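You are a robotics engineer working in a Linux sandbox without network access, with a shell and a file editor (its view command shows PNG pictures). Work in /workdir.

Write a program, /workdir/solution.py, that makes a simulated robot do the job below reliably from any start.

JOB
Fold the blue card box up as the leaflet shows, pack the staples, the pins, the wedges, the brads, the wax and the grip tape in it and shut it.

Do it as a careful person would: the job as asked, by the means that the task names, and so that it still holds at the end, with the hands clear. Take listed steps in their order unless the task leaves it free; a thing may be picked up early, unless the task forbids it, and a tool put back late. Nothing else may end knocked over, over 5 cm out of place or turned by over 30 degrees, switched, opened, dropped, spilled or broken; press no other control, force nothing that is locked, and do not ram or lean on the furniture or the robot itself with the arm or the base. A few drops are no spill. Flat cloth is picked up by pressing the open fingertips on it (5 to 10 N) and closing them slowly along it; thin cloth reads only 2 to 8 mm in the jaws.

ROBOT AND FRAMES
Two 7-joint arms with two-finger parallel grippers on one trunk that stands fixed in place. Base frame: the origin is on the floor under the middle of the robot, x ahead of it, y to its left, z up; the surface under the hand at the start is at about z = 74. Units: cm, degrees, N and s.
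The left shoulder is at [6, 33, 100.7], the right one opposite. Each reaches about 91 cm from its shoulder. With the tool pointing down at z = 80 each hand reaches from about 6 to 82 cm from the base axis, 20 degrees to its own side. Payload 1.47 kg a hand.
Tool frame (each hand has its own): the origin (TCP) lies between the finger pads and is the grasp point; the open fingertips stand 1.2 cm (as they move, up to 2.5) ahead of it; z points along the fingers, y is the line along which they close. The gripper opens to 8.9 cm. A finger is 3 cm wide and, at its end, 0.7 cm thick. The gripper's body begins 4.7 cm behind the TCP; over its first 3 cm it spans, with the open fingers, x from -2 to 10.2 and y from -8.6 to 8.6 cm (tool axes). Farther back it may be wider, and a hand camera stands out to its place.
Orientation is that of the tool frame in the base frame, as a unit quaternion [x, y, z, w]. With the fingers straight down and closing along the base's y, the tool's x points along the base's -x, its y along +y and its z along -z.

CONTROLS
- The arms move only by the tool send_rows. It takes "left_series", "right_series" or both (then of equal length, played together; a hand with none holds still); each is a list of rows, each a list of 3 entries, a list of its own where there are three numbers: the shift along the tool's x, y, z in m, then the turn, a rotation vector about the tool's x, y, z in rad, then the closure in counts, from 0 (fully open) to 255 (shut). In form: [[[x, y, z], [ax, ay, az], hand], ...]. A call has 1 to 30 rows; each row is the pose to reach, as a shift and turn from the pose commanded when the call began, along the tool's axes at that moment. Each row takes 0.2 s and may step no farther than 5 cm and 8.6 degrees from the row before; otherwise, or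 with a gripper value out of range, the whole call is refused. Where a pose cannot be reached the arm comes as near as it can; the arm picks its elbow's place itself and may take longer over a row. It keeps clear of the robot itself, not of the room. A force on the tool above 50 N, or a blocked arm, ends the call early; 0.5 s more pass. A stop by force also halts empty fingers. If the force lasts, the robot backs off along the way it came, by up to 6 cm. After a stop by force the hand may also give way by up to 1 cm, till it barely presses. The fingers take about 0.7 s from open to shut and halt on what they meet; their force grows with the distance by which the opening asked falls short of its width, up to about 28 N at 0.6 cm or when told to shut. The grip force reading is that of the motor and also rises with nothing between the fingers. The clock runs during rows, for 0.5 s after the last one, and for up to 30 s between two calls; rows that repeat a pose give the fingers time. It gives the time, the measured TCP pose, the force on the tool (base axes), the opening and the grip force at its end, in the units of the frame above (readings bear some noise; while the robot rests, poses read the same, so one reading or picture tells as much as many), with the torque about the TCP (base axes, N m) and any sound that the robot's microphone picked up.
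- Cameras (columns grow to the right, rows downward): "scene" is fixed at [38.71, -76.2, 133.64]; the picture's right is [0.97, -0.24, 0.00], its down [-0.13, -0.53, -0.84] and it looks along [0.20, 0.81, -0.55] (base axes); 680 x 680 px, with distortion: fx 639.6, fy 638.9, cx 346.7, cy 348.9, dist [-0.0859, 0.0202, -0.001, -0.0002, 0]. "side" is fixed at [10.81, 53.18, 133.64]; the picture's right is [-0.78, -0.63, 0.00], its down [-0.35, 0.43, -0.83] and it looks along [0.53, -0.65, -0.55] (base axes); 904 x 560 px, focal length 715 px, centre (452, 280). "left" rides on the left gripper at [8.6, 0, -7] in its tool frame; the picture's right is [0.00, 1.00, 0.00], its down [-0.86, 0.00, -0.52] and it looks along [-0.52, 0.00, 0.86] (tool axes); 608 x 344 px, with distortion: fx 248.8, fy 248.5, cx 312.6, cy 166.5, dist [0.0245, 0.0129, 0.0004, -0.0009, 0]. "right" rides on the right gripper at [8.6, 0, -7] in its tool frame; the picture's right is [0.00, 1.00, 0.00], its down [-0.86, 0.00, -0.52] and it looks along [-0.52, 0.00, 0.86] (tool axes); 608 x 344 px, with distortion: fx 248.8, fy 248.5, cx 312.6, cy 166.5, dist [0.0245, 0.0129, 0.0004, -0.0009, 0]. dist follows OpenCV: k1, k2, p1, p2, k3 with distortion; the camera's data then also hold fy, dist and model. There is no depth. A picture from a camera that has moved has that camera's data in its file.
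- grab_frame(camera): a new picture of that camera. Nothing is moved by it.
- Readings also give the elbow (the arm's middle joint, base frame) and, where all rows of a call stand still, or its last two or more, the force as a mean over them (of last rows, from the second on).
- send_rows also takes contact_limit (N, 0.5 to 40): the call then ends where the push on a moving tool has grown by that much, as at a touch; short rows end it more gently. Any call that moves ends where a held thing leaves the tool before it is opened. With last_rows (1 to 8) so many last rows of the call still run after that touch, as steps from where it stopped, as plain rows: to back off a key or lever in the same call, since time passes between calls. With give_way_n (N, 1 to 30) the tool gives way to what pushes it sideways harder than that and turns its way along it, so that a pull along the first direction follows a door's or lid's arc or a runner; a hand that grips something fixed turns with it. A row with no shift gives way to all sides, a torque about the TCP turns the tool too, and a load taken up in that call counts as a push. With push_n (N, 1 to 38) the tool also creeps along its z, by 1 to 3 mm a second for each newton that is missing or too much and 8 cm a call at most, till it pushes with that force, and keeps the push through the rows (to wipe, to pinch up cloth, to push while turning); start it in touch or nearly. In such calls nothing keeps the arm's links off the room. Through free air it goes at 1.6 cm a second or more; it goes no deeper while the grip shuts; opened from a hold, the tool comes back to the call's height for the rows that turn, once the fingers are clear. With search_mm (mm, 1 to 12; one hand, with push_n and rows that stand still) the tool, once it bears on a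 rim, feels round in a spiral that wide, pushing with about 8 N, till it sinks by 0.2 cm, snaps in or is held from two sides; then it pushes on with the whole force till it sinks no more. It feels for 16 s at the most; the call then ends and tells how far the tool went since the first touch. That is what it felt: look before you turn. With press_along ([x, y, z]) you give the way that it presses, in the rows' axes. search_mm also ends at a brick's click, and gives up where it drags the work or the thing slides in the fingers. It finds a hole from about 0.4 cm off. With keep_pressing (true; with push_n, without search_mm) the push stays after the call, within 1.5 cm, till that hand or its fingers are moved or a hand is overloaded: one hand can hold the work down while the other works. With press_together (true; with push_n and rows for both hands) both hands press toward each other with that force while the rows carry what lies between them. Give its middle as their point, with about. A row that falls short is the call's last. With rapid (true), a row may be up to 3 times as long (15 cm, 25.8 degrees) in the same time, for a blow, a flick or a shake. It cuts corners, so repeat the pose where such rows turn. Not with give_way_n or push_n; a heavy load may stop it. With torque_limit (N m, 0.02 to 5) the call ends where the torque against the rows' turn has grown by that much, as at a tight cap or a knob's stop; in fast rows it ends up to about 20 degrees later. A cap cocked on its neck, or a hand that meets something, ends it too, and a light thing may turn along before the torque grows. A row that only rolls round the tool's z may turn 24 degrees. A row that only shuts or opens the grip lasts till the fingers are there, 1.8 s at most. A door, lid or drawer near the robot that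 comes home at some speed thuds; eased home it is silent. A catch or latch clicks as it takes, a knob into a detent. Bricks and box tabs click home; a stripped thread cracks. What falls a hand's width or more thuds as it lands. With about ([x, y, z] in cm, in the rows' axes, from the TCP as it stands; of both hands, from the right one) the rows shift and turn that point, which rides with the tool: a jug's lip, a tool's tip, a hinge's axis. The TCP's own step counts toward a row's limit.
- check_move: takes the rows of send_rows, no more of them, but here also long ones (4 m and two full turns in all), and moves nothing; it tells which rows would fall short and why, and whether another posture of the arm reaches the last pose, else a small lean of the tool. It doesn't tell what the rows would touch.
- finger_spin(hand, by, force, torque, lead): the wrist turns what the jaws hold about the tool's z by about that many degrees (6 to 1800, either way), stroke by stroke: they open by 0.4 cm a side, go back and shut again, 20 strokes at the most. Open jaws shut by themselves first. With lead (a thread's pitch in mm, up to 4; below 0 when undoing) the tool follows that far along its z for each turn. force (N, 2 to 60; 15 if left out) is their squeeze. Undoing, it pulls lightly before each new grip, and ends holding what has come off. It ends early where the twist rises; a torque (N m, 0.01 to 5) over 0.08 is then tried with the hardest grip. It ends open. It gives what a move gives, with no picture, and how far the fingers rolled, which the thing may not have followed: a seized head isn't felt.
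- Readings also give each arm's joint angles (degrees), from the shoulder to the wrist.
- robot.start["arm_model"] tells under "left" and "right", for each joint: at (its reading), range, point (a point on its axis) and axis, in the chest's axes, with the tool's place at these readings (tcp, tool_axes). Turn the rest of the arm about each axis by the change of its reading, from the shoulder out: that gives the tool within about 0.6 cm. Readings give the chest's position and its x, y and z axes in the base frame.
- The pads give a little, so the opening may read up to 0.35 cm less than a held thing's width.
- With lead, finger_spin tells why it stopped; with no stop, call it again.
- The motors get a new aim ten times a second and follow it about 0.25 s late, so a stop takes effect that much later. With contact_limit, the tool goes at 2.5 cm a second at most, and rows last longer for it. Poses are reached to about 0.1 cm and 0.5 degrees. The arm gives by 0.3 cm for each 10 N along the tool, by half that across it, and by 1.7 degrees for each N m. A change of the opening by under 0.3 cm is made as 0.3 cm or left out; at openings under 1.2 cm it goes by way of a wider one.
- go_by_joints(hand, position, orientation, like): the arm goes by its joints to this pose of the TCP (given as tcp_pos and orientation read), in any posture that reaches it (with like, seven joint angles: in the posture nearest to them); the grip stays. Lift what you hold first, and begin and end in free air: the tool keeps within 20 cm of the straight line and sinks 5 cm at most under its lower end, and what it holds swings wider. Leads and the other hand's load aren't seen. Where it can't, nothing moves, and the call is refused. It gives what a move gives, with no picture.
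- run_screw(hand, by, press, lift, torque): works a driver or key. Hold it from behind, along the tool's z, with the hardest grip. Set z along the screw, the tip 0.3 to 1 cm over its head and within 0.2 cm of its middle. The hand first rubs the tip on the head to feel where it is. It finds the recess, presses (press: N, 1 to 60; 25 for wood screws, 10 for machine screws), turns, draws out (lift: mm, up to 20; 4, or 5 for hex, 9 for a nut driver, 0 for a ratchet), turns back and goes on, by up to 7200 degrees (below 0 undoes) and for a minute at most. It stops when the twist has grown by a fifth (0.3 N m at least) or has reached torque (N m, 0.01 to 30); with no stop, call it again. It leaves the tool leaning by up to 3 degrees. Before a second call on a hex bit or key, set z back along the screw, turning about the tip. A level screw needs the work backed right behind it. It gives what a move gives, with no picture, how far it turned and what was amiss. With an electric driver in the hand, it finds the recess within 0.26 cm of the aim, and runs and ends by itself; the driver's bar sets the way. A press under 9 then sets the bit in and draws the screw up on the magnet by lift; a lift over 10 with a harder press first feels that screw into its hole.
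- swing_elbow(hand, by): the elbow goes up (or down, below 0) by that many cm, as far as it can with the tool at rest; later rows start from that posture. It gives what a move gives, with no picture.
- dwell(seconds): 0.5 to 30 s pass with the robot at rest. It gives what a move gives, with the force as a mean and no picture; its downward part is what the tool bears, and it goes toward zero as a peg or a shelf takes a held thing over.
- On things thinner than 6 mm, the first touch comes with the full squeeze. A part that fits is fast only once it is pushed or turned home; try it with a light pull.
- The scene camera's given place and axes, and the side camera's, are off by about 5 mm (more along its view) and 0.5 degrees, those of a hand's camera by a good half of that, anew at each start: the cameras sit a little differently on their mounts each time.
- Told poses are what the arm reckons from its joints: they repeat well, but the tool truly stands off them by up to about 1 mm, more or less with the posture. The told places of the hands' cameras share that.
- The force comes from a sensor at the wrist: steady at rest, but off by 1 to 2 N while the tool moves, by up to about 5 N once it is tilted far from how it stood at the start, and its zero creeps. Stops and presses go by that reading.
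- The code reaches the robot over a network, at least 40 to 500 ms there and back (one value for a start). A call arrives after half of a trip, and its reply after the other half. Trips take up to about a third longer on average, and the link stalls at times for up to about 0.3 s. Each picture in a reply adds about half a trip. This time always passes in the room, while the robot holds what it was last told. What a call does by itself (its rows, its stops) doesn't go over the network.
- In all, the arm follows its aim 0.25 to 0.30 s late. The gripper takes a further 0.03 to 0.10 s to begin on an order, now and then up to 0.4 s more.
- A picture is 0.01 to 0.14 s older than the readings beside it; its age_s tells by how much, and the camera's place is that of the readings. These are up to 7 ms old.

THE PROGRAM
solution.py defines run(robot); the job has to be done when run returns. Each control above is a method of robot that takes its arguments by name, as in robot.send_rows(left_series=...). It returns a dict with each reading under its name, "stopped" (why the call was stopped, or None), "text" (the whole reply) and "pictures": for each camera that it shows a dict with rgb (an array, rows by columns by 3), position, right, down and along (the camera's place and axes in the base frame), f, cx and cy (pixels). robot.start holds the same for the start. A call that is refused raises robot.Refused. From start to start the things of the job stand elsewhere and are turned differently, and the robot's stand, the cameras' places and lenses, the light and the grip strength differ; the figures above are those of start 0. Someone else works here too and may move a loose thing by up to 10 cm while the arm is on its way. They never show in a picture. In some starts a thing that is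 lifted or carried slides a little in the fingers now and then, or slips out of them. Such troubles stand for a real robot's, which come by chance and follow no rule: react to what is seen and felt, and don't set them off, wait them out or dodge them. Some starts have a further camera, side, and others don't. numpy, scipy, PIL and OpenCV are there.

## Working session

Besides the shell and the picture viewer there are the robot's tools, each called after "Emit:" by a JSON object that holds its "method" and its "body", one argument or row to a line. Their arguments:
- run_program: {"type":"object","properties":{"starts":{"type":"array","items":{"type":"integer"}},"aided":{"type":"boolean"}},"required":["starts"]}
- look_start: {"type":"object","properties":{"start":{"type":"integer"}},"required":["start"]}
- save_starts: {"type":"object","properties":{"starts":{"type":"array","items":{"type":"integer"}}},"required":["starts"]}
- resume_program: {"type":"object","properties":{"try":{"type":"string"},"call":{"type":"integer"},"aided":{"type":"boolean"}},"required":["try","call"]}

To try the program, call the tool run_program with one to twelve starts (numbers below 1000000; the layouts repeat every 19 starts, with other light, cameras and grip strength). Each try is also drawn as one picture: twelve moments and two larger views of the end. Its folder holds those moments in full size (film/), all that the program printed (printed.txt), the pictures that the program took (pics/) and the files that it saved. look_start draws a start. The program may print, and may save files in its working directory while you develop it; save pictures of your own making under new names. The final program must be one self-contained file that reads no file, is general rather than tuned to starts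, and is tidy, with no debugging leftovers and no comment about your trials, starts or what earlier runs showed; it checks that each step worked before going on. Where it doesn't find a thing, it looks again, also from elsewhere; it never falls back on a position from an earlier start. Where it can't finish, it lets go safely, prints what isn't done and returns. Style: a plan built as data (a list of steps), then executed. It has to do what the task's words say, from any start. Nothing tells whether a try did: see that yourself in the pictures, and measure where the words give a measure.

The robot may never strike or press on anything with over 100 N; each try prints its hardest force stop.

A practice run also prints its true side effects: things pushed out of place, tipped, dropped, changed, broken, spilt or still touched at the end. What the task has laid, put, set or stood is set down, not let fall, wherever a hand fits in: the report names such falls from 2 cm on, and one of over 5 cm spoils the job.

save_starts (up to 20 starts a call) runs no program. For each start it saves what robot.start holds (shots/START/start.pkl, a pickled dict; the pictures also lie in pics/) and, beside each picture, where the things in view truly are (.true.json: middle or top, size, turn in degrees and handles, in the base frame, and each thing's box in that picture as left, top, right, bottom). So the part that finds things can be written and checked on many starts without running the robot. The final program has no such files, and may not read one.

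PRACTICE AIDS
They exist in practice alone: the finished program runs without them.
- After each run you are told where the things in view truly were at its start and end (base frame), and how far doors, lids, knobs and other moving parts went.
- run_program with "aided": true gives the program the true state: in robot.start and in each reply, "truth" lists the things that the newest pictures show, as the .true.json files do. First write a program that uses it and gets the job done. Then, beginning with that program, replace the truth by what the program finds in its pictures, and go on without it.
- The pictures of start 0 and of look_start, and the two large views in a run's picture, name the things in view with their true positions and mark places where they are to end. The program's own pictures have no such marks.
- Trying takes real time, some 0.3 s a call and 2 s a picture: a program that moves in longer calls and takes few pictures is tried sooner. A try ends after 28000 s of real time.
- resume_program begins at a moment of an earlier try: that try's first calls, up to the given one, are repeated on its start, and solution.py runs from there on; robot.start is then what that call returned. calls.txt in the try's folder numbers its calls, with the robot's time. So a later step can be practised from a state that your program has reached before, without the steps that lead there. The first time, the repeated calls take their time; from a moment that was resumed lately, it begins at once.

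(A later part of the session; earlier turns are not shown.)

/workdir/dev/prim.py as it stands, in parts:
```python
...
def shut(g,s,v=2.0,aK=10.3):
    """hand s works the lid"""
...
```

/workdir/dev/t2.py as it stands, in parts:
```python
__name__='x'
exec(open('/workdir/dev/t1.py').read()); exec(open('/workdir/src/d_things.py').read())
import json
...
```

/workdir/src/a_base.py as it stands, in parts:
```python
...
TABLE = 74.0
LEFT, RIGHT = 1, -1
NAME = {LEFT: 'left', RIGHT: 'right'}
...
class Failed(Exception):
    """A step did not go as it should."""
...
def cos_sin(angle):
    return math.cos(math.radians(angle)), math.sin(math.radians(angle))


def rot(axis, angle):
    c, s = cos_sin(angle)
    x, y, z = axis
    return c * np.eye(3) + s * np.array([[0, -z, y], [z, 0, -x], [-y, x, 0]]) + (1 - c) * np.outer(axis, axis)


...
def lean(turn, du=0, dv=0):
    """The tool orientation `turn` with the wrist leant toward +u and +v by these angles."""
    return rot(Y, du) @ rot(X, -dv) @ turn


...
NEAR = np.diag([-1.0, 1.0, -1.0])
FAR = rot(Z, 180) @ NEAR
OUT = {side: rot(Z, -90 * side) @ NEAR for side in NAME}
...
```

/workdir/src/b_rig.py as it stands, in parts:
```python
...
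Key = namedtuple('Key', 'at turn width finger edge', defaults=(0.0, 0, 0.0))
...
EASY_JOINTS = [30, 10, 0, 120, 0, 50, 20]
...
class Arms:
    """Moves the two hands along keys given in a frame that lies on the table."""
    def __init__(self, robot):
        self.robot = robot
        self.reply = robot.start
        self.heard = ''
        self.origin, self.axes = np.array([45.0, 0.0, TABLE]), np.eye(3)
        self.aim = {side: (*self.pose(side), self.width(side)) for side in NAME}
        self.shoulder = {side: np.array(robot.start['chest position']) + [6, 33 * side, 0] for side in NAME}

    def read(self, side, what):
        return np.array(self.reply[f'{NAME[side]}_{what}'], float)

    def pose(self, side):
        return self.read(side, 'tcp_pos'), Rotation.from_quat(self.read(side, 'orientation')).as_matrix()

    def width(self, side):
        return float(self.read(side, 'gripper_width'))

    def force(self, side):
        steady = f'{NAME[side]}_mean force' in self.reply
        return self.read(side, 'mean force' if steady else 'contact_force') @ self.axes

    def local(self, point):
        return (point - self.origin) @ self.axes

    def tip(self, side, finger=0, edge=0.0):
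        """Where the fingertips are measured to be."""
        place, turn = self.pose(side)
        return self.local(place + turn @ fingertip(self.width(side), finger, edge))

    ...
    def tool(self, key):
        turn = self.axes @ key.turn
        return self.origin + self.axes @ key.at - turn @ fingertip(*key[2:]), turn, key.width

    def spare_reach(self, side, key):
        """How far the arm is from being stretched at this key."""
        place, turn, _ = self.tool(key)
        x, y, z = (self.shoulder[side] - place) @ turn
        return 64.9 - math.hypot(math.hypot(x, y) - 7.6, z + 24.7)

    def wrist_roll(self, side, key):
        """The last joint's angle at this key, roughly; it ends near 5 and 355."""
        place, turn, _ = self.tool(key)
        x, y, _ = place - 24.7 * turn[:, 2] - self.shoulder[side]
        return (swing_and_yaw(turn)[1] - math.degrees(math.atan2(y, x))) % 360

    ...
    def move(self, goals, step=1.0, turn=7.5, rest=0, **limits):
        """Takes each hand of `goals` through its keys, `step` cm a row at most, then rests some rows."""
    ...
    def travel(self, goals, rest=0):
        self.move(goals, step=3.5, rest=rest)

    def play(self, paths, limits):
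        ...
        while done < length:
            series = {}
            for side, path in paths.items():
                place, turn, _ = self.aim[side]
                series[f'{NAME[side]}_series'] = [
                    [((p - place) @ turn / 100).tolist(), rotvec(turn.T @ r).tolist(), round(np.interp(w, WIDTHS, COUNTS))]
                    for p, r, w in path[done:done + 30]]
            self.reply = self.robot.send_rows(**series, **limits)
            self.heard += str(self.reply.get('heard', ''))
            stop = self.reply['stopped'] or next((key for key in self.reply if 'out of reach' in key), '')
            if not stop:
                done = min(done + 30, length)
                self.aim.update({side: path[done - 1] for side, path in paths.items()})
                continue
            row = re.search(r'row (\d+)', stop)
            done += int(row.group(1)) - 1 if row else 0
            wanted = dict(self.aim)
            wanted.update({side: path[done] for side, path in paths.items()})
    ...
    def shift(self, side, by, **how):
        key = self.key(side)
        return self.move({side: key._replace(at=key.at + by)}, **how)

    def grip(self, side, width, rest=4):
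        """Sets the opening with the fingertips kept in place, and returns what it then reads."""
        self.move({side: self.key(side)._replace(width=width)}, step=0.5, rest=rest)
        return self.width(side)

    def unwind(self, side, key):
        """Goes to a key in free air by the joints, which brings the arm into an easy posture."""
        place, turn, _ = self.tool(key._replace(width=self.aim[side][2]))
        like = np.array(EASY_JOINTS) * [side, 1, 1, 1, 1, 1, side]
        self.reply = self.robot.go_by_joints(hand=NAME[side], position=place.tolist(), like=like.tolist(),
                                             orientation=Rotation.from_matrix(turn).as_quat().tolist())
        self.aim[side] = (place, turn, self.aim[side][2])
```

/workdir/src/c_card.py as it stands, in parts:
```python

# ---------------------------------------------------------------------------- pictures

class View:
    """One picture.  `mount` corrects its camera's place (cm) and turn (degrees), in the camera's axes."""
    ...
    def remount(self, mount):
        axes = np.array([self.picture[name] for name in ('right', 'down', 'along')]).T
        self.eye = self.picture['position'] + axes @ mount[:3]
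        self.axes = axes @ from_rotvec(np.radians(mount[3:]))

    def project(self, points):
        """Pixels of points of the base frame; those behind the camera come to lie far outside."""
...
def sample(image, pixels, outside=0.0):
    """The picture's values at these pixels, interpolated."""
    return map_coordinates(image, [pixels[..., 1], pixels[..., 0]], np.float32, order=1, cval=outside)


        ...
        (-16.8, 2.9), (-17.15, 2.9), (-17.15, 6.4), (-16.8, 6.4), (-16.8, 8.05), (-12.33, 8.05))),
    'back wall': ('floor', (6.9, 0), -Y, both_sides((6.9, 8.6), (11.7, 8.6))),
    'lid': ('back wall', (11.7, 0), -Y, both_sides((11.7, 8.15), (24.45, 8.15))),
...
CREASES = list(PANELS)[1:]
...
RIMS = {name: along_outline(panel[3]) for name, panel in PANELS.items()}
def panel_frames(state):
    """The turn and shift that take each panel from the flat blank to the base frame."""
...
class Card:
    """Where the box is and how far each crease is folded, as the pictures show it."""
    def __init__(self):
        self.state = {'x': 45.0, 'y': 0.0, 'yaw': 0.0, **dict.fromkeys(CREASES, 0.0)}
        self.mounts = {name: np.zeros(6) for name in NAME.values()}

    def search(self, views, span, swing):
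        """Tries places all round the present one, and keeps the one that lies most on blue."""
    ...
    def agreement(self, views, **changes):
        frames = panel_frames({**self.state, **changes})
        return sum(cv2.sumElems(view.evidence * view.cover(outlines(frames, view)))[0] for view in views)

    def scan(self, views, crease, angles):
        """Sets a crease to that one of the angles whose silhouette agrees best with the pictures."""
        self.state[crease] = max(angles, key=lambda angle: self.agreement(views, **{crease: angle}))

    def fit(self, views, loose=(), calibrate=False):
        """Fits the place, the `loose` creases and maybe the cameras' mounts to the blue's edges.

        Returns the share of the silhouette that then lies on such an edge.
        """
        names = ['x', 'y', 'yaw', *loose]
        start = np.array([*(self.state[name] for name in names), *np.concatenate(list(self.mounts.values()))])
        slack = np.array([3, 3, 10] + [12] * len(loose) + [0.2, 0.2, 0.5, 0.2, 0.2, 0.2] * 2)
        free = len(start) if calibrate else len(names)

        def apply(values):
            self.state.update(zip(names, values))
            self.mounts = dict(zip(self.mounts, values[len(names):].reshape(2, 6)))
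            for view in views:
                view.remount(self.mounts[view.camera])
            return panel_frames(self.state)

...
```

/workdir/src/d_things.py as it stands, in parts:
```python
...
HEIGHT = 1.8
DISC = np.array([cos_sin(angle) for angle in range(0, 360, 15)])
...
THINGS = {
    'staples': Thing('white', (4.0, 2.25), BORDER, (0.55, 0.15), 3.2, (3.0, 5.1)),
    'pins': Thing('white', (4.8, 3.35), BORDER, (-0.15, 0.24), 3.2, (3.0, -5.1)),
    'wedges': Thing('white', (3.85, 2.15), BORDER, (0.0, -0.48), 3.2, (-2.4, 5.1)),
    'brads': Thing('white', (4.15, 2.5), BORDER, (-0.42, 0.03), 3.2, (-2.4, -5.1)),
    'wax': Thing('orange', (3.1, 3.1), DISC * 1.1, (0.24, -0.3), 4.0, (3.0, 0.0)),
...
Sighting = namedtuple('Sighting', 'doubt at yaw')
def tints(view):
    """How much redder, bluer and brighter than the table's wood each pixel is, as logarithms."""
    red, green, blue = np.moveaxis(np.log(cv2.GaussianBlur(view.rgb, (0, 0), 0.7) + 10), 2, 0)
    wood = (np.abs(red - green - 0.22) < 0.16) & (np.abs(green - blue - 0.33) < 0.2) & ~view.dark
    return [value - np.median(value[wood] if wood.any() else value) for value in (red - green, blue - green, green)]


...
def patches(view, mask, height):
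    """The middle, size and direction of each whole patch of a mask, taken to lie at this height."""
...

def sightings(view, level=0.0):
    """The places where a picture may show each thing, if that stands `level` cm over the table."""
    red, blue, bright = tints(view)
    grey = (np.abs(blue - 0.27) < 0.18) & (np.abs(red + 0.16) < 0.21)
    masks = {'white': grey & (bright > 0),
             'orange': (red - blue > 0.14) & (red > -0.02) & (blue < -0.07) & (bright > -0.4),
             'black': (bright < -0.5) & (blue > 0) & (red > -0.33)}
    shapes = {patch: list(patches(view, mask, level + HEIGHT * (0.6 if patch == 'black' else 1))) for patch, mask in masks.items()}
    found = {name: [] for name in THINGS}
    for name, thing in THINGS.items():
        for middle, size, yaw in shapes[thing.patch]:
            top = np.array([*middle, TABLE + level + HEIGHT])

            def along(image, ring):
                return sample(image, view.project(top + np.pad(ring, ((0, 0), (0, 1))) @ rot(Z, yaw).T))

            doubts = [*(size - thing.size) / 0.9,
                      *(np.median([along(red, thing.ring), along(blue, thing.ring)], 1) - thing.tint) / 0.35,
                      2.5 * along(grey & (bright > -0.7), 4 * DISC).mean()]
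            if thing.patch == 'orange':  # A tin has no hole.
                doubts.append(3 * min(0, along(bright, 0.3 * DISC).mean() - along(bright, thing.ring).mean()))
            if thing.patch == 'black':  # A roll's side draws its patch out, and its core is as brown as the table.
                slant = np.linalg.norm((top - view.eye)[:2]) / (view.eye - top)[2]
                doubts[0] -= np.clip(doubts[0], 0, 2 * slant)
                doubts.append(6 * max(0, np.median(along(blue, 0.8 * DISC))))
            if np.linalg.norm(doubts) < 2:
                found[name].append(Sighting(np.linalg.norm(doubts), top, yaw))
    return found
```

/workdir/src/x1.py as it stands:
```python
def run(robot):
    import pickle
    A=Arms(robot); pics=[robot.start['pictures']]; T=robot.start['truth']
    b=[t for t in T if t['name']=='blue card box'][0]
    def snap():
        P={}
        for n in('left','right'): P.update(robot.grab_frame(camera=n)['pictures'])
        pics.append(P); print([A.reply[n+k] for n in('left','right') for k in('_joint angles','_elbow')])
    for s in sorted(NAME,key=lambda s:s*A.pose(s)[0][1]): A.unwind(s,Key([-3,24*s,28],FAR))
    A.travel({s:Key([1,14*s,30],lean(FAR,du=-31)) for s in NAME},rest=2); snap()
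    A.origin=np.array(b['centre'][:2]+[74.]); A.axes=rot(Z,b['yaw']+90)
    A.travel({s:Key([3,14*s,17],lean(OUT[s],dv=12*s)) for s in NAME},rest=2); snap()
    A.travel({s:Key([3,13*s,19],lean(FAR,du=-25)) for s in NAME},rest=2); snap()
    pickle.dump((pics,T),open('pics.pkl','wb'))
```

```bash
cd /workdir/src; python3 - <<'E'
s=open('d_things.py').read()
a=s.index("def sightings")
s=s[:a]+'''def sightings(view, level=0.0):
    """The places where a picture may show each thing, if that stands `level` cm over the table."""
    red, blue, bright = tints(view)
    grey = (np.abs(blue - 0.27) < 0.18) & (np.abs(red + 0.16) < 0.21)
    masks = {'white': grey & (bright > 0),
             'orange': (red - blue > 0.14) & (red > -0.02) & (blue < -0.07) & (bright > -0.4),
             'black': (bright < -0.5) & (blue > 0) & (red > -0.33)}

    def doubt(thing, top, size, yaw):
        def along(image, ring):
            return sample(image, view.project(top + np.pad(ring, ((0, 0), (0, 1))) @ rot(Z, yaw).T))

        doubts = [*(size - thing.size) / 0.9,
                  *(np.median([along(red, thing.ring), along(blue, thing.ring)], 1) - thing.tint) / 0.4,
                  2.5 * along(grey & (bright > -0.7), 4 * DISC).mean()]
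        if thing.patch == 'orange':  # A tin has no hole.
            doubts.append(3 * min(0, along(bright, 0.3 * DISC).mean() - along(bright, thing.ring).mean()))
        if thing.patch == 'black':  # A roll's side draws its patch out, and its core is as brown as the table.
            slant = np.linalg.norm((top - view.eye)[:2]) / (view.eye - top)[2]
            doubts[0] -= np.clip(doubts[0], 0, 2 * slant)
            doubts.append(6 * max(0, np.median(along(blue, 0.8 * DISC))))
        return np.linalg.norm(doubts)

    found = {name: [] for name in THINGS}
    for patch, mask in masks.items():
        for middle, size, yaw in patches(view, mask, level + HEIGHT * (0.6 if patch == 'black' else 1)):
            top = np.array([*middle, TABLE + level + HEIGHT])
            least, name = min((doubt(thing, top, size, yaw), name) for name, thing in THINGS.items() if thing.patch == patch)
            if least < 1.4:
                found[name].append(Sighting(least, top, yaw))
    return found
'''
open('d_things.py','w').write(s)

s=open('c_card.py').read()
s=s.replace("self.mounts = {name: np.zeros(6) for name in NAME.values()}","self.mounts = {camera: np.zeros(6) for camera in (*NAME.values(), 'scene')}")
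s=s.replace("+ [0.2, 0.2, 0.5, 0.2, 0.2, 0.2] * 2)","+ [0.2, 0.2, 0.5, 0.2, 0.2, 0.2] * 2 + [0.5] * 6)").replace(".reshape(2, 6)",".reshape(-1, 6)")
s=s.replace('''    def scan(self, views, crease, angles):
        """Sets a crease to that one of the angles whose silhouette agrees best with the pictures."""
        self.state[crease] = max(angles, key=lambda angle: self.agreement(views, **{crease: angle}))
''','''    def scan(self, views, crease):
        """Sets a crease to the angle whose silhouette agrees best; where many do, near the present one."""
        present = self.state[crease]
        self.state[crease] = max(range(0, 121, 6), key=lambda angle: (
            self.agreement(views, **{crease: angle}) - 2 * abs(angle - present)))
''')
open('c_card.py','w').write(s)

s=open('b_rig.py').read()
s=s.replace("        like = np.array(EASY_JOINTS) * [side, 1, 1, 1, 1, 1, side]\n","").replace("like=like.tolist()","like=EASY_JOINTS")
s=s.replace("        self.heard = ''\n","").replace("            self.heard += str(self.reply.get('heard', ''))\n","")
s=s.replace('''    def grip(self''','''    def bear(self, side, force, lowest):
        """Lowers a hand that hangs free until it presses with `force`, but not below w = `lowest`."""
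        free = self.force(side)[2]
        for _ in range(10):
            missing, room = force + free - self.force(side)[2], self.key(side).at[2] - lowest
            if missing < 0.2 * force or room < 0.02:
                break
            self.shift(side, -Z * min(room, max(0.12, missing / 26)), step=0.3, rest=3)
        return missing < 0.5 * force

    def grip(self''')
open('b_rig.py','w').write(s)
E
sed -i '/^from scipy.spatial import cKDTree/d' a_base.py
cat > e_job.py <<'E'


# ---------------------------------------------------------------------------- looking and holding

LOCKED_FRONT = ('left side', 'right side', 'left front ear', 'right front ear', 'front wall', 'wall top', 'inner wall')


def watching(side, out=14):
    """Where a hand waits, with its camera on the box."""
    return Key([3, out * side, 17], lean(OUT[side], dv=12 * side))


def raised(key, w):
    return key._replace(at=[*key.at[:2], w])


def on_front_wall(side, w, width, tilt=0):
    """Fingers astride the front wall; `tilt` tips the box up about that wall's foot."""
    c, s = cos_sin(tilt)
    return Key([-7.05 + 0.45 * c - w * s, 3.5 * side, 0.45 * s + w * c], lean(OUT[side], du=-tilt), width)


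def on_lid_edge(side, width):
    """Fingers astride the top of the upright lid."""
    return Key([6.9, 4.8 * side, 16.4], lean(OUT[side], dv=30 * side), width)


class Job:
    """What the steps share: the arms, what has been seen and what is being held."""

    def __init__(self, robot):
        self.robot, self.arms, self.card = robot, Arms(robot), Card()
        self.things = {name: [] for name in THINGS}  # Sightings, the likeliest first.
        self.packed = []
        self.lid_hand = None  # The hand that holds the lid upright.
        self.way_back = None  # The hand that carries a thing, and the keys that set it down again.

    def view(self, camera):
        view = View(self.robot.grab_frame(camera=camera)['pictures'][camera], camera)
        view.remount(self.card.mounts[camera])
        return view

    def views(self, sides=NAME):
        return [self.view(camera) for camera in (*(NAME[side] for side in sides), 'scene')]

    def loose(self):
        """The creases that have been folded and may still swing."""
        locked = LOCKED_FRONT if self.card.state['front wall'] == 90 else ()
        return [name for name in CREASES if self.card.state[name] > 3 and name not in locked]

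    def settle(self):
        """Lays the arms' frame on the box as last seen, and tells how far that moved it."""
        state, arms = self.card.state, self.arms
        corner = arms.origin + arms.axes @ (10 * X)
        before, arms.origin, arms.axes = arms.origin, np.array([state['x'], state['y'], TABLE]), rot(Z, state['yaw'])
        return max(np.linalg.norm(arms.origin - before), np.linalg.norm(arms.origin + arms.axes @ (10 * X) - corner))

    def look(self, creases=()):
        """Stands the free hands back and measures the box; `creases` may have any angle."""
        card, free = self.card, [side for side in NAME if side != self.lid_hand]
        for attempt in range(4):
            self.arms.travel({side: raised(watching(side, 14 + 3 * (attempt // 2)), 17 + 6 * (attempt // 2)) for side in free}, rest=2)
            views, before = self.views(free), dict(card.state)
            for span in (0, 13):
                card.state = dict(before)
                if span:
                    card.search(views, span, 40)
                card.fit(views, [name for name in self.loose() if name not in creases])
                for crease in creases:
                    card.scan(views, crease)
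                if card.fit(views, self.loose()) > 0.55:
                    if self.lid_hand or self.settle() < 2.5:
                        return views
                    break
            else:
                card.state = before
        raise Failed('the box cannot be made out')

    def glance(self, sides=NAME):
        """Makes sure from where the hands are that the box is still where they are going."""
        before = dict(self.card.state)
        views = self.views(sides)
        clear = self.card.fit(views) > 0.4
        moved = max(abs(self.card.state[name] - before[name]) / limit for name, limit in (('x', 0.5), ('y', 0.5), ('yaw', 2)))
        self.card.state = before
        if moved > 1 or not clear:
            raise Failed('the box has been moved')
        return views

    def approach(self, keys, height=11):
        """Brings the hands down to keys just short of the box."""
        self.arms.travel({side: raised(key, max(height, key.at[2])) for side, key in keys.items()})
        if self.arms.move(keys, step=2, rest=3, contact_limit=8):
            raise Failed('something is in the way')
        self.glance()

    def hold_down(self, side, force):
        """Presses the box on the table, and returns a function that lets the frame follow that hand."""
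        arms = self.arms
        if not arms.bear(side, force, -1.4):
            raise Failed('the box is not under the hand')
        offset = arms.origin - arms.pose(side)[0]

        def follow():
            arms.origin = np.array([*(arms.pose(side)[0] + offset)[:2], TABLE])
        return follow

    def pinch(self, side, key, thickness):
        """Closes the fingers on card of this thickness."""
        self.arms.move({side: key}, step=1.5)
        if abs(self.arms.grip(side, 0) - thickness) > 0.25 + 0.1 * thickness:
            raise Failed('the fingers have not closed on the card')

    def lift_off(self, *sides):
        """Opens what is shut on card and takes the hands straight up."""
        for side in sides:
            if self.arms.aim[side][2] < 0.5 and self.arms.width(side) > 0.2:
                self.arms.grip(side, 4, rest=3)
        keys = {side: self.arms.key(side) for side in sides}
        self.arms.move({side: [raised(key, key.at[2] + 2), raised(key, max(12, key.at[2] + 2))] for side, key in keys.items()}, step=2)

    def let_go(self):
        """Sets down what is carried and draws both hands out of the work, along their fingers."""
        arms = self.arms
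        if self.way_back:
            (side, keys), self.way_back = self.way_back, None
            arms.move({side: [raised(arms.key(side), keys[0].at[2]), *keys]}, step=2, contact_limit=6)
            arms.grip(side, arms.aim[side][2] + 1.2)
        self.lid_hand = None
        for side in sorted(NAME, key=lambda side: -arms.tip(side)[2]):
            if arms.aim[side][2] < 0.5 and arms.width(side) > 0.2:
                arms.grip(side, 4, rest=3)
            key = arms.key(side)
            if abs(key.at[1]) < 13 or key.at[2] < 15:
                key = key._replace(at=key.at - 7 * key.turn[:, 2])
                arms.move({side: [key, raised(key, max(key.at[2], 19))]}, step=1.5)

    def note_things(self, views):
        """Keeps what the hands' pictures show of the things that are not yet packed."""
        seen = [(view, sightings(view)) for view in views if view.camera != 'scene']
        for name in THINGS:
            places = [(place.doubt + np.linalg.norm(place.at - view.eye) / 100, place) for view, found in seen
                      for place in found[name] if np.linalg.norm(place.at - self.arms.origin) < 50]
            if places:
                self.things[name] = [place for _, place in sorted(places, key=lambda pair: pair[0])]

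    def room(self, points):
        """How far these points on the table are from the nearest of the things."""
        places = [self.arms.local(found[0].at)[:2] for found in self.things.values() if found]
        return min((np.linalg.norm(place - point) - 2.5 for place in places for point in points), default=99)

    def front_hand(self):
        """The hand whose wrist has more play when it works across the front wall."""
        return min(NAME, key=lambda side: abs(self.arms.wrist_roll(side, on_front_wall(side, 5, 4, 30)) - 180))
E
cat > f_fold.py <<'E'


# ---------------------------------------------------------------------------- folding

def find_blank(job):
    """Finds the flat blank and the things, and learns from it how the cameras sit on their mounts."""
    arms, card = job.arms, job.card
    sets = [[View(picture, camera) for camera, picture in job.robot.start['pictures'].items() if camera in card.mounts]]
    for side in sorted(NAME, key=lambda side: side * arms.tip(side)[1]):
        arms.unwind(side, Key([-3, 24 * side, 28], FAR))
    for u, v in ((1, 0), (-8, 10), (6, -10)):
        arms.travel({side: Key([u, v + 14 * side, 30], lean(FAR, du=-31)) for side in NAME}, rest=2)
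        sets.append(job.views())
        card.search(sets[-1], 20, 60)
        if card.fit(sets[-1]) > 0.25:
            break
    else:
        raise Failed('the blank is not to be seen')
    job.settle()
    for keys in ({side: Key([0, 15 * side, 19], lean(FAR, du=-25)) for side in NAME}, {side: watching(side) for side in NAME}):
        arms.travel(keys, rest=2)
        sets.append(job.views())
    card.search(sets[-1], 13, 40)
    card.fit(sets[-1])
    now, still = dict(card.state), []
    for views in sets:
        if card.fit(views) > 0.25 and math.hypot(card.state['x'] - now['x'], card.state['y'] - now['y']) < 1.5:
            still += views
        card.state = dict(now)
    if min(card.fit(still, calibrate=True) for _ in range(2)) < 0.5:
        raise Failed('the blank cannot be made out')
    job.settle()
    job.note_things(still)


def fold_side(job, s):
    """One hand holds the floor down; the other peels the side up by its edge, then bends it far over."""
    arms, upright, slanted = job.arms, lean(FAR, dv=6 * s), lean(FAR, dv=30 * s)
    u = max(np.arange(-4, 4.1, 0.5), key=lambda u: min(1, job.room([(u - 1.5, 15 * s), (u + 1.5, 15 * s), (u, 16 * s)])) - 0.01 * abs(u))
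    flat = job.card.state[f'{NAME[s]} side'] < 10

    def finger(v, w, turn=slanted):
        return Key([u, v * s, w], turn, 5, -s)

    def swung(angle, radius, turn=slanted, behind=0.15):
        c, si = cos_sin(angle)
        return finger(8.65 + radius * c + behind * si, radius * si + behind * (1 - c) + 0.05, turn)

    job.approach({s: finger(13.9, 1.0, upright if flat else slanted), -s: Key([u, 0.5 * s, 1.5], lean(FAR, dv=-40 * s))})
    job.hold_down(-s, 28)
    if flat:
        if not arms.bear(s, 4, -0.5):
            raise Failed('the table is not felt beside the blank')
        arms.shift(s, [0, -1.3 * s, 0], step=0.3, rest=2)
        arms.move({s: [swung(angle, 3.95, upright, 0) for angle in range(5, 46, 5)]}, rest=1)
        arms.move({s: [swung(40, 5, upright, 0), swung(25, 5.5, upright, 0)]}, step=0.6)
    arms.move({s: [finger(14, 0.45), finger(12.6, 0.7), finger(11.3, 1.6),
                   *(swung(angle, 3.5) for angle in (*range(50, 131, 10), 135))]}, step=0.6, rest=2)
    job.robot.dwell(seconds=15)
    arms.move({s: [*(swung(angle, 3.5) for angle in (120, 100, 80, 60)), finger(13, 4), finger(13, 8)]})
    job.lift_off(s, -s)


def fold_ear(job, s, end):
    """Pushes the ear at the front (-1) or back (1) end round and pinches it against its side."""
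    arms = job.arms
    gap = 3.05 if end < 0 else 2.35

    def fingers(u, inner, outer, w=1.1):
        return Key([end * u, inner * s, w], FAR, outer - inner, s)

    if end < 0:
        job.approach({s: fingers(12.4, 11.5, 13, 2.3), -s: Key([9.3, -3 * s, 1.3], FAR, 6)})
        job.hold_down(-s, 20)
    else:
        job.approach({s: fingers(12.4, 11.5, 13, 2.3), -s: on_front_wall(-s, 6.5, 4)})
        job.pinch(-s, on_front_wall(-s, 1.5, 4), 0.95)
    arms.move({s: [fingers(12.4, 9.9, 11.5, 1.6), fingers(11.9, 7.5, 11), fingers(10.3, 5.9, 10.5), fingers(8.1, 4.8, 10.5),
                   fingers(6.5, 4.7, 10.3), fingers(5, 4.7, 9.2), fingers(2.2, 4.9, 8.9)]}, step=0.6, rest=1)
    arms.move({s: fingers(2.2, 8.85 - gap, 8.85)}, step=0.5, rest=8)
    arms.move({s: [fingers(3, 4.5, 10), fingers(4.5, 2, 10), fingers(4.5, 2, 10, 3)]}, step=0.7)
    job.lift_off(s)
    arms.travel({s: raised(fingers(4.5, 12, 14), 14)})
    job.lift_off(-s)


def across(side, u, w, slant, width, finger):
    """The near (-1) or the far (1) finger of a hand that closes along u and leans toward the robot."""
    return Key([u, 0, w], lean(OUT[side], du=-slant), width, finger * side)


def floor_holder(side):
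    return Key([5, 0.5 * side, 1.7], lean(FAR, du=15), 6)


def fold_front_wall(job):
    """Curls the inner wall up by its edge, which lets a finger under it to push the wall up."""
    arms, s = job.arms, job.front_hand()

    def edge(angle, radius):
        c, si = cos_sin(angle)
        return across(s, -11.75 - radius * c, 0.05 + radius * si, 6, 5, -1)

    def under(u, w):
        return across(s, u, w, 35, 5, -1)

    def face(angle, radius=3.6):
        c, si = cos_sin(angle)
        return under(-6.9 - radius * c - 0.15 * si, 0.15 + radius * si - 0.15 * c)

    job.approach({s: raised(edge(0, 5.55), 1.0), -s: floor_holder(-s)})
    follow = job.hold_down(-s, 20)
    if not arms.bear(s, 4, -0.45):
        # The edge is at the table's own: with the card drawn out over that, the finger has room.
        arms.shift(s, [-1.5, 0, 0.2])
        arms.shift(-s, [-1.5, 0, 0], step=0.3, rest=3)
    follow()
    arms.move({s: raised(edge(0, 4.55), arms.key(s, -s).at[2])}, step=0.3, rest=2)
    arms.move({s: [edge(angle, 4.55 + angle / 300) for angle in range(5, 76, 5)]}, rest=1)
    arms.move({s: [edge(62, 5.2), edge(45, 5.6), edge(28, 6.2), under(-17.8, 0.5)]}, step=0.6)
    follow()
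    arms.move({s: [under(-12.3, 0.5), under(-11.5, 0.9), face(25, 4.2), face(40, 3.8), *map(face, range(55, 96, 10))]}, step=0.5, rest=3)
    arms.move({s: [face(70), face(45), under(-12, 2.5), under(-15, 4), under(-16, 10)]})
    job.lift_off(s, -s)


def fold_inner_wall(job):
    """Rolls the inner wall over the ears, pinches it upright and presses its tabs into their slots."""
    arms, s = job.arms, job.front_hand()
    job.approach({s: across(s, -15, 6.9, 45, 4, 1), -s: floor_holder(-s)}, height=13)
    follow = job.hold_down(-s, 20)
    follow()
    arms.move({s: [across(s, u, w, 45, 4, 1) for u, w in ((-12.5, 6.9), (-10.3, 8), (-8, 8.5), (-5.9, 8.3))]}, step=0.5, rest=1)
    for keys in (((-4.6, 6.9, 40, 3.9), (-4.2, 5.4, 27, 3.7)), ((-4.2, 4, 12, 3.1), (-4.3, 2.9, 0, 2.8)),
                 ((-2.9, 1.5, 0, 4.2), (-2.9, 0.7, 0, 4.2)), ((-4.5, 0.7, 0, 2.6), (-5.5, 0.7, 0, 1.6))):
        follow()
        arms.move({s: [across(s, *key, 1) for key in keys]}, step=0.35, rest=2)
    job.pinch(s, across(s, -6.6, 0.7, 0, 1.6, 0), 0.95)
    arms.grip(s, 1.3)
    arms.grip(s, 4)
    arms.move({s: [across(s, -6.6, 8, 0, 4, 0), across(s, -6.5, 8, 0, 0, 0), across(s, -6.5, 5.8, 0, 0, 0)]}, step=1.5, rest=4)
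    pressed = arms.bear(s, 32, 3.4)
    job.lift_off(s, -s)
    if not pressed:
        raise Failed('the front wall is not under the fingers')


def behind_lid(angle, up, v, behind, tilt=0):
    """A point behind the straight back wall and lid at this angle to the table, `up` cm from their crease."""
    (c, s), (ct, st) = cos_sin(angle), cos_sin(tilt)
    return np.array([-7.05 + 13.95 * ct - 0.15 * st + (up + 4.8) * c + behind * s, v,
                     13.95 * st + 0.15 * ct + (up + 4.8) * s - behind * c])


def raise_lid(job, s):
    """The other hand tips the box up by its front, so that hand s gets under the lid and swings it up."""
    arms, state = job.arms, job.card.state
    rest, tilt = state['back wall'], 18 if state['back wall'] < 18 else 0
    v = s * (6.2 + 3.95 * max(0, cos_sin(state[f'{NAME[s]} wing'])[0]))

    def finger(angle, behind, slant, width, tilt=0, v=v):
        return Key(behind_lid(angle, 6.5, v, behind, tilt), lean(OUT[s], dv=slant * s), width, s, -1.5)

    job.approach({-s: on_front_wall(-s, 6.5, 4)})
    job.pinch(-s, on_front_wall(-s, 1.5, 4), 0.95)
    start = finger(rest + tilt, 3.3, 40, 7, tilt)
    arms.travel({-s: [on_front_wall(-s, 1.5, 0, t) for t in np.linspace(0, tilt, 7)],
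                 s: [watching(s, 17), start._replace(at=[start.at[0], 17 * s, 14])]})
    arms.move({s: [start._replace(at=start.at + [0, 4.5 * s, 0]), start]}, rest=1)
    shares = np.linspace(0, 1, 12)
    arms.move({-s: [on_front_wall(-s, 1.5, 0, tilt * (1 - t)) for t in shares],
               s: [finger(50 * t + (rest + tilt) * (1 - t), 2.5 - 1.3 * t, 40 + 10 * t, 7, tilt * (1 - t)) for t in shares]}, step=3, rest=1)
    arms.move({s: [finger(50 + 47 * t, 1.2 - 1.05 * t, 50, 7 - 2.2 * t) for t in shares]}, rest=8)
    arms.move({s: [Key([7, v * s * s - 0.65 * s, 14.5], lean(OUT[s], dv=40 * s), 4.8, s, -1.5),
                   Key([7, 7.5 * s, 17], lean(OUT[s], dv=30 * s), 4.8, s, -1.5),
                   Key([7, 4.8 * s, 16.4], lean(OUT[s], dv=30 * s), 4.8, s)]}, rest=1)
    arms.move({s: on_lid_edge(s, 0)._replace(finger=s)}, step=0.3, rest=6)
    job.pinch(s, on_lid_edge(s, 0), 0.4)
    job.lid_hand = s
    job.lift_off(-s)


def leave_lid(job, s):
    job.arms.grip(s, 4, rest=3)
    job.arms.move({s: [on_lid_edge(s, 4)._replace(at=at) for at in ([6.9, 9 * s, 23.5], [6.9, 15 * s, 22])]}, step=2)


def hold_lid(job, s):
    """Sees to it that hand s is the one that holds the lid upright."""
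    if job.lid_hand is None:
        raise_lid(job, s)
    elif job.lid_hand != s:
        job.arms.travel({s: [on_lid_edge(s, 4)._replace(at=at) for at in ([6.9, 15 * s, 22], [6.9, 9 * s, 23.5])]})
        job.pinch(s, on_lid_edge(s, 4), 0.4)
        job.lid_hand = s
        leave_lid(job, -s)


def fold_back_wall(job):
    hold_lid(job, job.lid_hand or -job.front_hand())


def fold_wing(job):
    """Sweeps a wing in, the one beside the free hand first, and pinches it against the lid."""
    arms, state = job.arms, job.card.state
    s = -job.lid_hand if job.lid_hand else job.front_hand()
    s = s if state[f'{NAME[s]} wing'] < 78 else -s
    hold_lid(job, -s)
    turn = lean(OUT[s], dv=60 * s)

    def finger(u, v, width, w=12.45):
        return Key([u, v * s, w], turn, width, -s, -1.5)

    def swept(angle):
        c, si = cos_sin(angle)
        radius, behind = np.interp(angle, (80, 110), (3, 3.5)), 0.7 * abs(c) - 0.45
        return finger(6.9 - radius * si + behind * c, 8.15 + radius * c + behind * si, 0)

    arms.travel({s: [finger(4, 16, 0, 17.5), finger(10, 15, 0), finger(10, 11.15, 0)]})
    arms.move({s: [*map(swept, range(0, 136, 9))]}, step=0.5, rest=2)
    arms.move({s: [*map(swept, (110, 90, 70)), finger(4, 11.5, 0), finger(4.1, 11.5, 3.6)]}, rest=3)
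    arms.move({s: [finger(4.1, 7.5, 3.6), finger(4.2, 6.5, 3.1), finger(4.4, 4.3, 2.7), finger(5.55, 4.3, 1.5)]}, step=0.4, rest=8)
    arms.move({s: [finger(3.5, 4.3, 4), finger(1.5, 5.5, 6.5)]}, step=0.6, rest=1)
    arms.move({s: finger(1.5, 14, 6.5, 16.5)}, step=2)
    return {f'{NAME[s]} wing': (91, 78, 115)}


def fold_tuck(job):
    """Takes the tuck in the fingers and turns it over while the lid sinks back."""
    arms = job.arms
    s = job.lid_hand or -job.front_hand()
    hold_lid(job, s)

    def on_tuck(angle, fold, width=0, out=1.5, finger=0):
        swing = rot(Y, 90 - angle - fold)
        return Key(behind_lid(angle, 12.75, 0, 0) + swing @ [0, 3.5 * s, out], swing @ lean(OUT[s], dv=30 * s), width, finger)

    arms.travel({-s: [on_front_wall(-s, 16, 4)._replace(at=[-6.6, -10 * s, 16]), on_front_wall(-s, 7, 4)]})
    job.pinch(-s, on_front_wall(-s, 1.5, 4), 0.95)
    arms.move({s: [on_lid_edge(s, 1.8)._replace(finger=s), on_tuck(90, 0, 1.8, finger=s)]}, step=0.5, rest=1)
    arms.move({s: on_tuck(90, 0)}, step=0.4, rest=4)
    job.pinch(s, on_tuck(90, 0), 0.4)
    arms.move({s: [on_tuck(90 - 38 * t, 105 * t) for t in np.linspace(0, 1, 16)]}, rest=2)
    arms.move({s: [on_tuck(52, fold) for fold in range(96, 59, -9)]}, rest=1)
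    arms.grip(s, 4, rest=3)
    job.lid_hand = None
    away = on_tuck(52, 60, 4, 7)
    arms.move({s: [away, away._replace(at=[12, 17 * s, 22])]}, step=1.5)
    job.lift_off(-s)
E
cat > g_pack.py <<'E'


# ---------------------------------------------------------------------------- packing and shutting

# Balls that fill the hand: their middles in the tool's frame and their radii.
HAND_BALLS = np.array([(0, 3.6, 0, 1.7), (0, -3.6, 0, 1.7), (0, 5.6, -3.7, 2), (0, -5.6, -3.7, 2),
                       (0, 0, -8, 5.3), (8.5, 0, -8, 2.8), (-4, 0, -10, 2.8)])
SEARCH = ((-2, 17, 22), (12, 20, 27), (-12, 14, 24), (4, 27, 26))


def plan_grasp(job, name, place):
    """The hand and key that take a thing with most room to the box and to what stands behind it."""
    arms, at = job.arms, job.arms.local(place.at)
    card = np.vstack([RIMS[panel] @ turn.T + shift for panel, (turn, shift) in panel_frames(job.card.state).items()])
    yaw = place.yaw - job.card.state['yaw']
    others = [arms.local(found[0].at) for other, found in job.things.items() if found and other != name and other not in job.packed]

    def cost(choice):
        side, key = choice
        origin, turn, _ = arms.tool(key)
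        balls = origin + HAND_BALLS[:, :3] @ turn.T
        room = min((np.linalg.norm(balls[:, None] - card, axis=2) - HAND_BALLS[:, 3:]).min(),
                   *(np.linalg.norm(arms.local(balls[:2]) - other, axis=1).min() - 3.5 for other in others), 1.5)
        roll = abs(arms.wrist_roll(side, key) - 180)
        return (-4 * room + 0.5 * max(0, balls[5, 0] - 66) + 0.005 * roll + 2 * max(0, roll - 158)
                + 20 * max(0, 1.5 - arms.spare_reach(side, key)) + 10 * max(0, -side * at[1]))

    turns = [(angle, 0) for angle in range(0, 360, 15)] if THINGS[name].patch != 'white' else [
        (yaw + half + off, 0.5 * abs(off)) for half in (0, 180) for off in (0, -8, 8, -16, 16)]
    choices = [((side, Key([*at[:2], 0.9], rot(Z, angle) @ FAR, THINGS[name].width + 2.4)), extra) for side in NAME for angle, extra in turns]
    return min(choices, key=lambda pair: cost(pair[0]) + pair[1])[0]


def beside_box(key, side, w):
    """The key over which a hand passes between a thing and the box without meeting the lid."""
    u, v, _ = key.at
    return key._replace(at=[np.clip(u, -14, 2), side * 17 if u > -12 else np.clip(v, -17, 17), w])


def hover_over(job, name, place):
    """Follows a sighting up from close by.  Returns the hand and its grasp, or None if nothing is there."""
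    arms = job.arms
    s, key = plan_grasp(job, name, place)
    arms.travel({s: [beside_box(key, s, 17), raised(key, 17)], -s: watching(-s, 21)})
    for w in (9, 4, 4, 4):
        if arms.move({s: raised(key, w)}, step=2, rest=3, contact_limit=8):
            raise Failed(f'something is in the way to the {name}')
        view = job.view(NAME[s])
        near = [found for found in sightings(view)[name] if found.doubt < 1.1 and np.linalg.norm(found.at - place.at) < 12]
        if not near:
            break
        place = min(near, key=lambda found: found.doubt)
        job.things[name] = [place]
        (hand, new), old = plan_grasp(job, name, place), key
        if hand != s or np.linalg.norm(np.subtract(new.at, old.at)) > 3:
            break
        key = new if THINGS[name].patch == 'white' and np.trace(new.turn.T @ old.turn) > 2.5 else old._replace(at=new.at)
        if w == 4 and np.linalg.norm(np.subtract(new.at, old.at)) < 0.7:
            return s, key
    key = arms.key(s)
    arms.travel({s: [raised(key, 17), beside_box(key, s, 17)]})
    return None


def find(job, name):
    """Hovers over a thing, looking for it from several places if it is not where it was seen."""
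    for post in (None, *SEARCH):
        if post:
            u, v, w = post
            job.arms.travel({side: watching(side, 18) for side in NAME})
            job.arms.travel({side: Key([u, v * side, w], lean(FAR, du=-31)) for side in NAME}, rest=2)
            job.note_things([job.view(camera) for camera in NAME.values()])
        for _ in range(2):
            grasp = job.things[name] and hover_over(job, name, job.things[name].pop(0))
            if grasp:
                return grasp
    raise Failed(f'the {name} cannot be found')


def pack(job, name):
    """Takes a thing by its sides and sets it down in its slot on the box's floor."""
    arms, thing = job.arms, THINGS[name]
    s, key = find(job, name)
    arms.move({s: raised(key, 3)}, rest=1)
    if arms.move({s: key}, step=0.5, rest=1, contact_limit=5):
        raise Failed(f'the fingers do not get round the {name}')
    key = key._replace(width=thing.width - 0.5)
    if abs(arms.grip(s, key.width) - thing.width) > 0.3:
        arms.grip(s, thing.width + 2)
        raise Failed(f'the {name} is not in the fingers')

    def check_hold():
        if arms.width(s) < thing.width - 0.35:
            job.way_back, job.things[name] = None, []
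            raise Failed(f'the {name} has slipped out')

    way = [raised(key, 4.2), beside_box(key, s, 4.2), beside_box(key, s, 7.2)]
    over = Key([*thing.slot, 7.2], FAR, key.width)
    job.way_back = s, [way[0], key]
    arms.move({s: way}, step=2.5)
    job.way_back = s, [*reversed(way), key]
    check_hold()
    arms.move({s: [way[-1]._replace(turn=FAR), over]}, step=2.5, rest=3)
    check_hold()
    view = job.glance()[0 if s == LEFT else 1]
    offsets = [arms.local(found.at) - over.at for found in sightings(view, 6.3)[name]]
    off = min((offset[0] for offset in offsets if abs(offset[1]) < 1), key=abs, default=0)
    down = over._replace(at=[thing.slot[0] - np.clip(off, -1.2, 1.2), thing.slot[1], 3.6])
    arms.move({s: [raised(down, 7.2), down]}, step=1.5, rest=2, contact_limit=5)
    arms.move({s: raised(down, 0.6)}, step=0.3, rest=1, contact_limit=3)
    check_hold()
    if arms.tip(s)[2] > 2.3:
        raise Failed(f'the {name} does not get down to the floor')
    job.way_back = None
    arms.grip(s, thing.width + 0.5)
    arms.move({s: raised(arms.key(s), 4.5)}, step=1.5)
    arms.move({s: raised(arms.key(s), 9)._replace(width=7)}, step=2, rest=3)
    lying = [found for found in sightings(job.view(NAME[s]), 0.3)[name] if np.linalg.norm(arms.local(found.at)[:2] - thing.slot) < 1.5]
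    arms.travel({s: raised(arms.key(s), 14)})
    if not lying:
        job.things[name] = []
        raise Failed(f'the {name} is not seen in its place')
    job.packed.append(name)


def on_lid(angle, up, behind):
    """A point behind the lid while that leans forward by `angle` from the upright back wall."""
    c, s = cos_sin(angle)
    return 6.9 - up * s + behind * c, 4.95 + up * c + behind * s


def shut_lid(job):
    """One hand brings the lid over; the other backs the front wall, then guides the tuck in behind it."""
    arms, state = job.arms, job.card.state
    rest = min(state['back wall'], 80)

    def lifter(s, angle, back=0.0, v=4):
        share = (90 - angle) / (90 - rest)
        at = behind_lid(angle, 12.75, v * s, 0) + [0.15 + back + 0.3 * share, 0, -1.2]
        return Key(at, lean(FAR, du=-10 * share, dv=35 * s), 0, 0, -1.5)

    s = max(NAME, key=lambda side: arms.spare_reach(side, lifter(side, rest, 2)))

    def pusher(angle, up, force=2, slant=0):
        share = max(0, 1 - angle / 35)
        u, w = on_lid(angle, up, 0.15 - force / 20)
        return Key([u, 4 * s * share, w], lean(FAR, du=slant, dv=35 * s * share), 0, 0, -1.5)

    def fence(u, w, slant=8):
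        return Key([u, 0, w], lean(NEAR, du=-slant), 5, 0, -1.5)

    arms.travel({s: [raised(lifter(s, rest, 2, 17)._replace(at=[5, 17 * s, 17]), 17), lifter(s, rest, 2, 15)],
                 -s: [Key([-14, -10 * s, 14], OUT[-s], 5), fence(-12, 10, 30), fence(-9.5, 4, 30)]}, rest=2)
    job.glance()
    arms.move({s: lifter(s, rest, 2)}, step=1.5)
    arms.move({-s: fence(-7.1, 4, 30)}, step=0.5)
    arms.move({s: [lifter(s, angle) for angle in np.linspace(rest, 90, 11)]}, rest=1)
    arms.move({s: [pusher(angle, 11.4 - angle / 35) for angle in range(0, 36, 5)]}, rest=1)
    arms.move({s: [pusher(42, 8, 2.5), pusher(48, 5.5, 4, 10), pusher(55, 5, 4, 10), pusher(60, 5, 4, 10)]}, step=0.5, rest=1)
    arms.move({-s: [fence(-10, 4, 30), fence(-10, 7.5)]})
    arms.move({-s: [fence(-7.5, 7.3), fence(-6.5, 6.5), fence(-5.6, 6.1)]}, step=0.3, rest=1)
    arms.move({s: [pusher(angle, 5, 7, 10) for angle in (62, 64, 66, 68)],
               -s: [fence(-5.6, w) for w in (5.95, 5.8, 5.65, 5.5)]}, rest=2)
    arms.move({s: [pusher(angle, 5, 8, 10) for angle in (71, 74, 77)]}, step=0.2, rest=3)
    arms.move({-s: [fence(-7, 5.7), fence(-11, 6.5)]}, step=0.5)
    arms.move({s: [pusher(angle, 5, 6, 90 - angle) for angle in (80, 84, 88, 90)]}, step=0.2, rest=2)
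    arms.travel({-s: [fence(-12, 12), Key([-10, -14 * s, 17], OUT[-s])]})
    arms.move({s: [Key([3, 0, 7], FAR), Key([-4, 0, 7], FAR), Key([-4, 0, 5.9], FAR)]}, rest=3)
    arms.bear(s, 8, 4.2)
    job.robot.dwell(seconds=10)
    job.lift_off(s)


# ---------------------------------------------------------------------------- the plan

# `folds` gives for creases the angle at which the step should leave them, and the least and most that will do.
Step = namedtuple('Step', 'title action details folds', defaults=((), {}))
SQUARE = (90, 80, 100)

PLAN = [
    Step('find the blank', find_blank),
    *(Step(f'fold the {NAME[s]} side up', fold_side, (s,), {f'{NAME[s]} side': (78, 66, 100)}) for s in NAME),
    *(Step(f'fold the {NAME[s]} front ear in', fold_ear, (s, -1), {f'{NAME[s]} front ear': (88, 65, 121)}) for s in NAME),
    Step('fold the front wall up', fold_front_wall, (), {'front wall': (42, 28, 70), 'wall top': (20, 0, 70)}),
    Step('fold the inner wall in', fold_inner_wall, (), dict.fromkeys(LOCKED_FRONT, SQUARE)),
    *(Step(f'fold the {NAME[s]} back ear in', fold_ear, (s, 1), {f'{NAME[s]} back ear': (90, 65, 121)}) for s in NAME),
    Step('fold the back wall up', fold_back_wall, (), {'back wall': (82, 70, 100), 'lid': (8, -10, 25)}),
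    Step('fold one wing in', fold_wing),
    Step('fold the other wing in', fold_wing),
    Step('fold the tuck in', fold_tuck, (), {'back wall': (46, 25, 75), 'lid': (0, -15, 25), 'tuck': (54, 36, 100)}),
    *(Step(f'pack the {name}', pack, (name,)) for name in THINGS),
    Step('shut the lid', shut_lid, (), {'back wall': (88, 83, 96), 'lid': (90, 84, 99), 'tuck': (90, 70, 121)}),
]


def perform(job, step):
    """Does a step and checks it by looking."""
    folds = {**step.folds, **(step.action(job, *step.details) or {})}
    state = job.card.state
    state.update({crease: aim for crease, (aim, _, _) in folds.items()})
    job.look(folds)
    for crease, (_, least, most) in folds.items():
        if not least <= job.card.state[crease] <= most:
            raise Failed(f'the {crease} is at {job.card.state[crease]:.0f} degrees')
    if 'inner wall' in folds:
        job.card.state.update(dict.fromkeys(LOCKED_FRONT, 90))


def run(robot):
    job = Job(robot)
    for number, step in enumerate(PLAN):
        for _ in range(4):
            try:
                perform(job, step)
                break
            except (Failed, robot.Refused) as trouble:
                print(f'Trouble in "{step.title}": {trouble}')
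            try:
                job.let_go()
                if number:
                    job.look(step.folds)
            except (Failed, robot.Refused) as trouble:
                print(f'Trouble in standing back: {trouble}')
        else:
            print('Not done:', '; '.join(step.title for step in PLAN[number:]))
            return
    print('The box is folded, packed and shut.')
E
sed -i 's/v \* s \* s - 0.65 \* s/v - 0.65 * s/' f_fold.py; rm x1.py; cat a_base.py b_rig.py c_card.py d_things.py e_job.py f_fold.py g_pack.py > /tmp/s.py; python3 -m py_compile /tmp/s.py; wc /tmp/s.py
```

```text
 1130  7140 55571 /tmp/s.py
```

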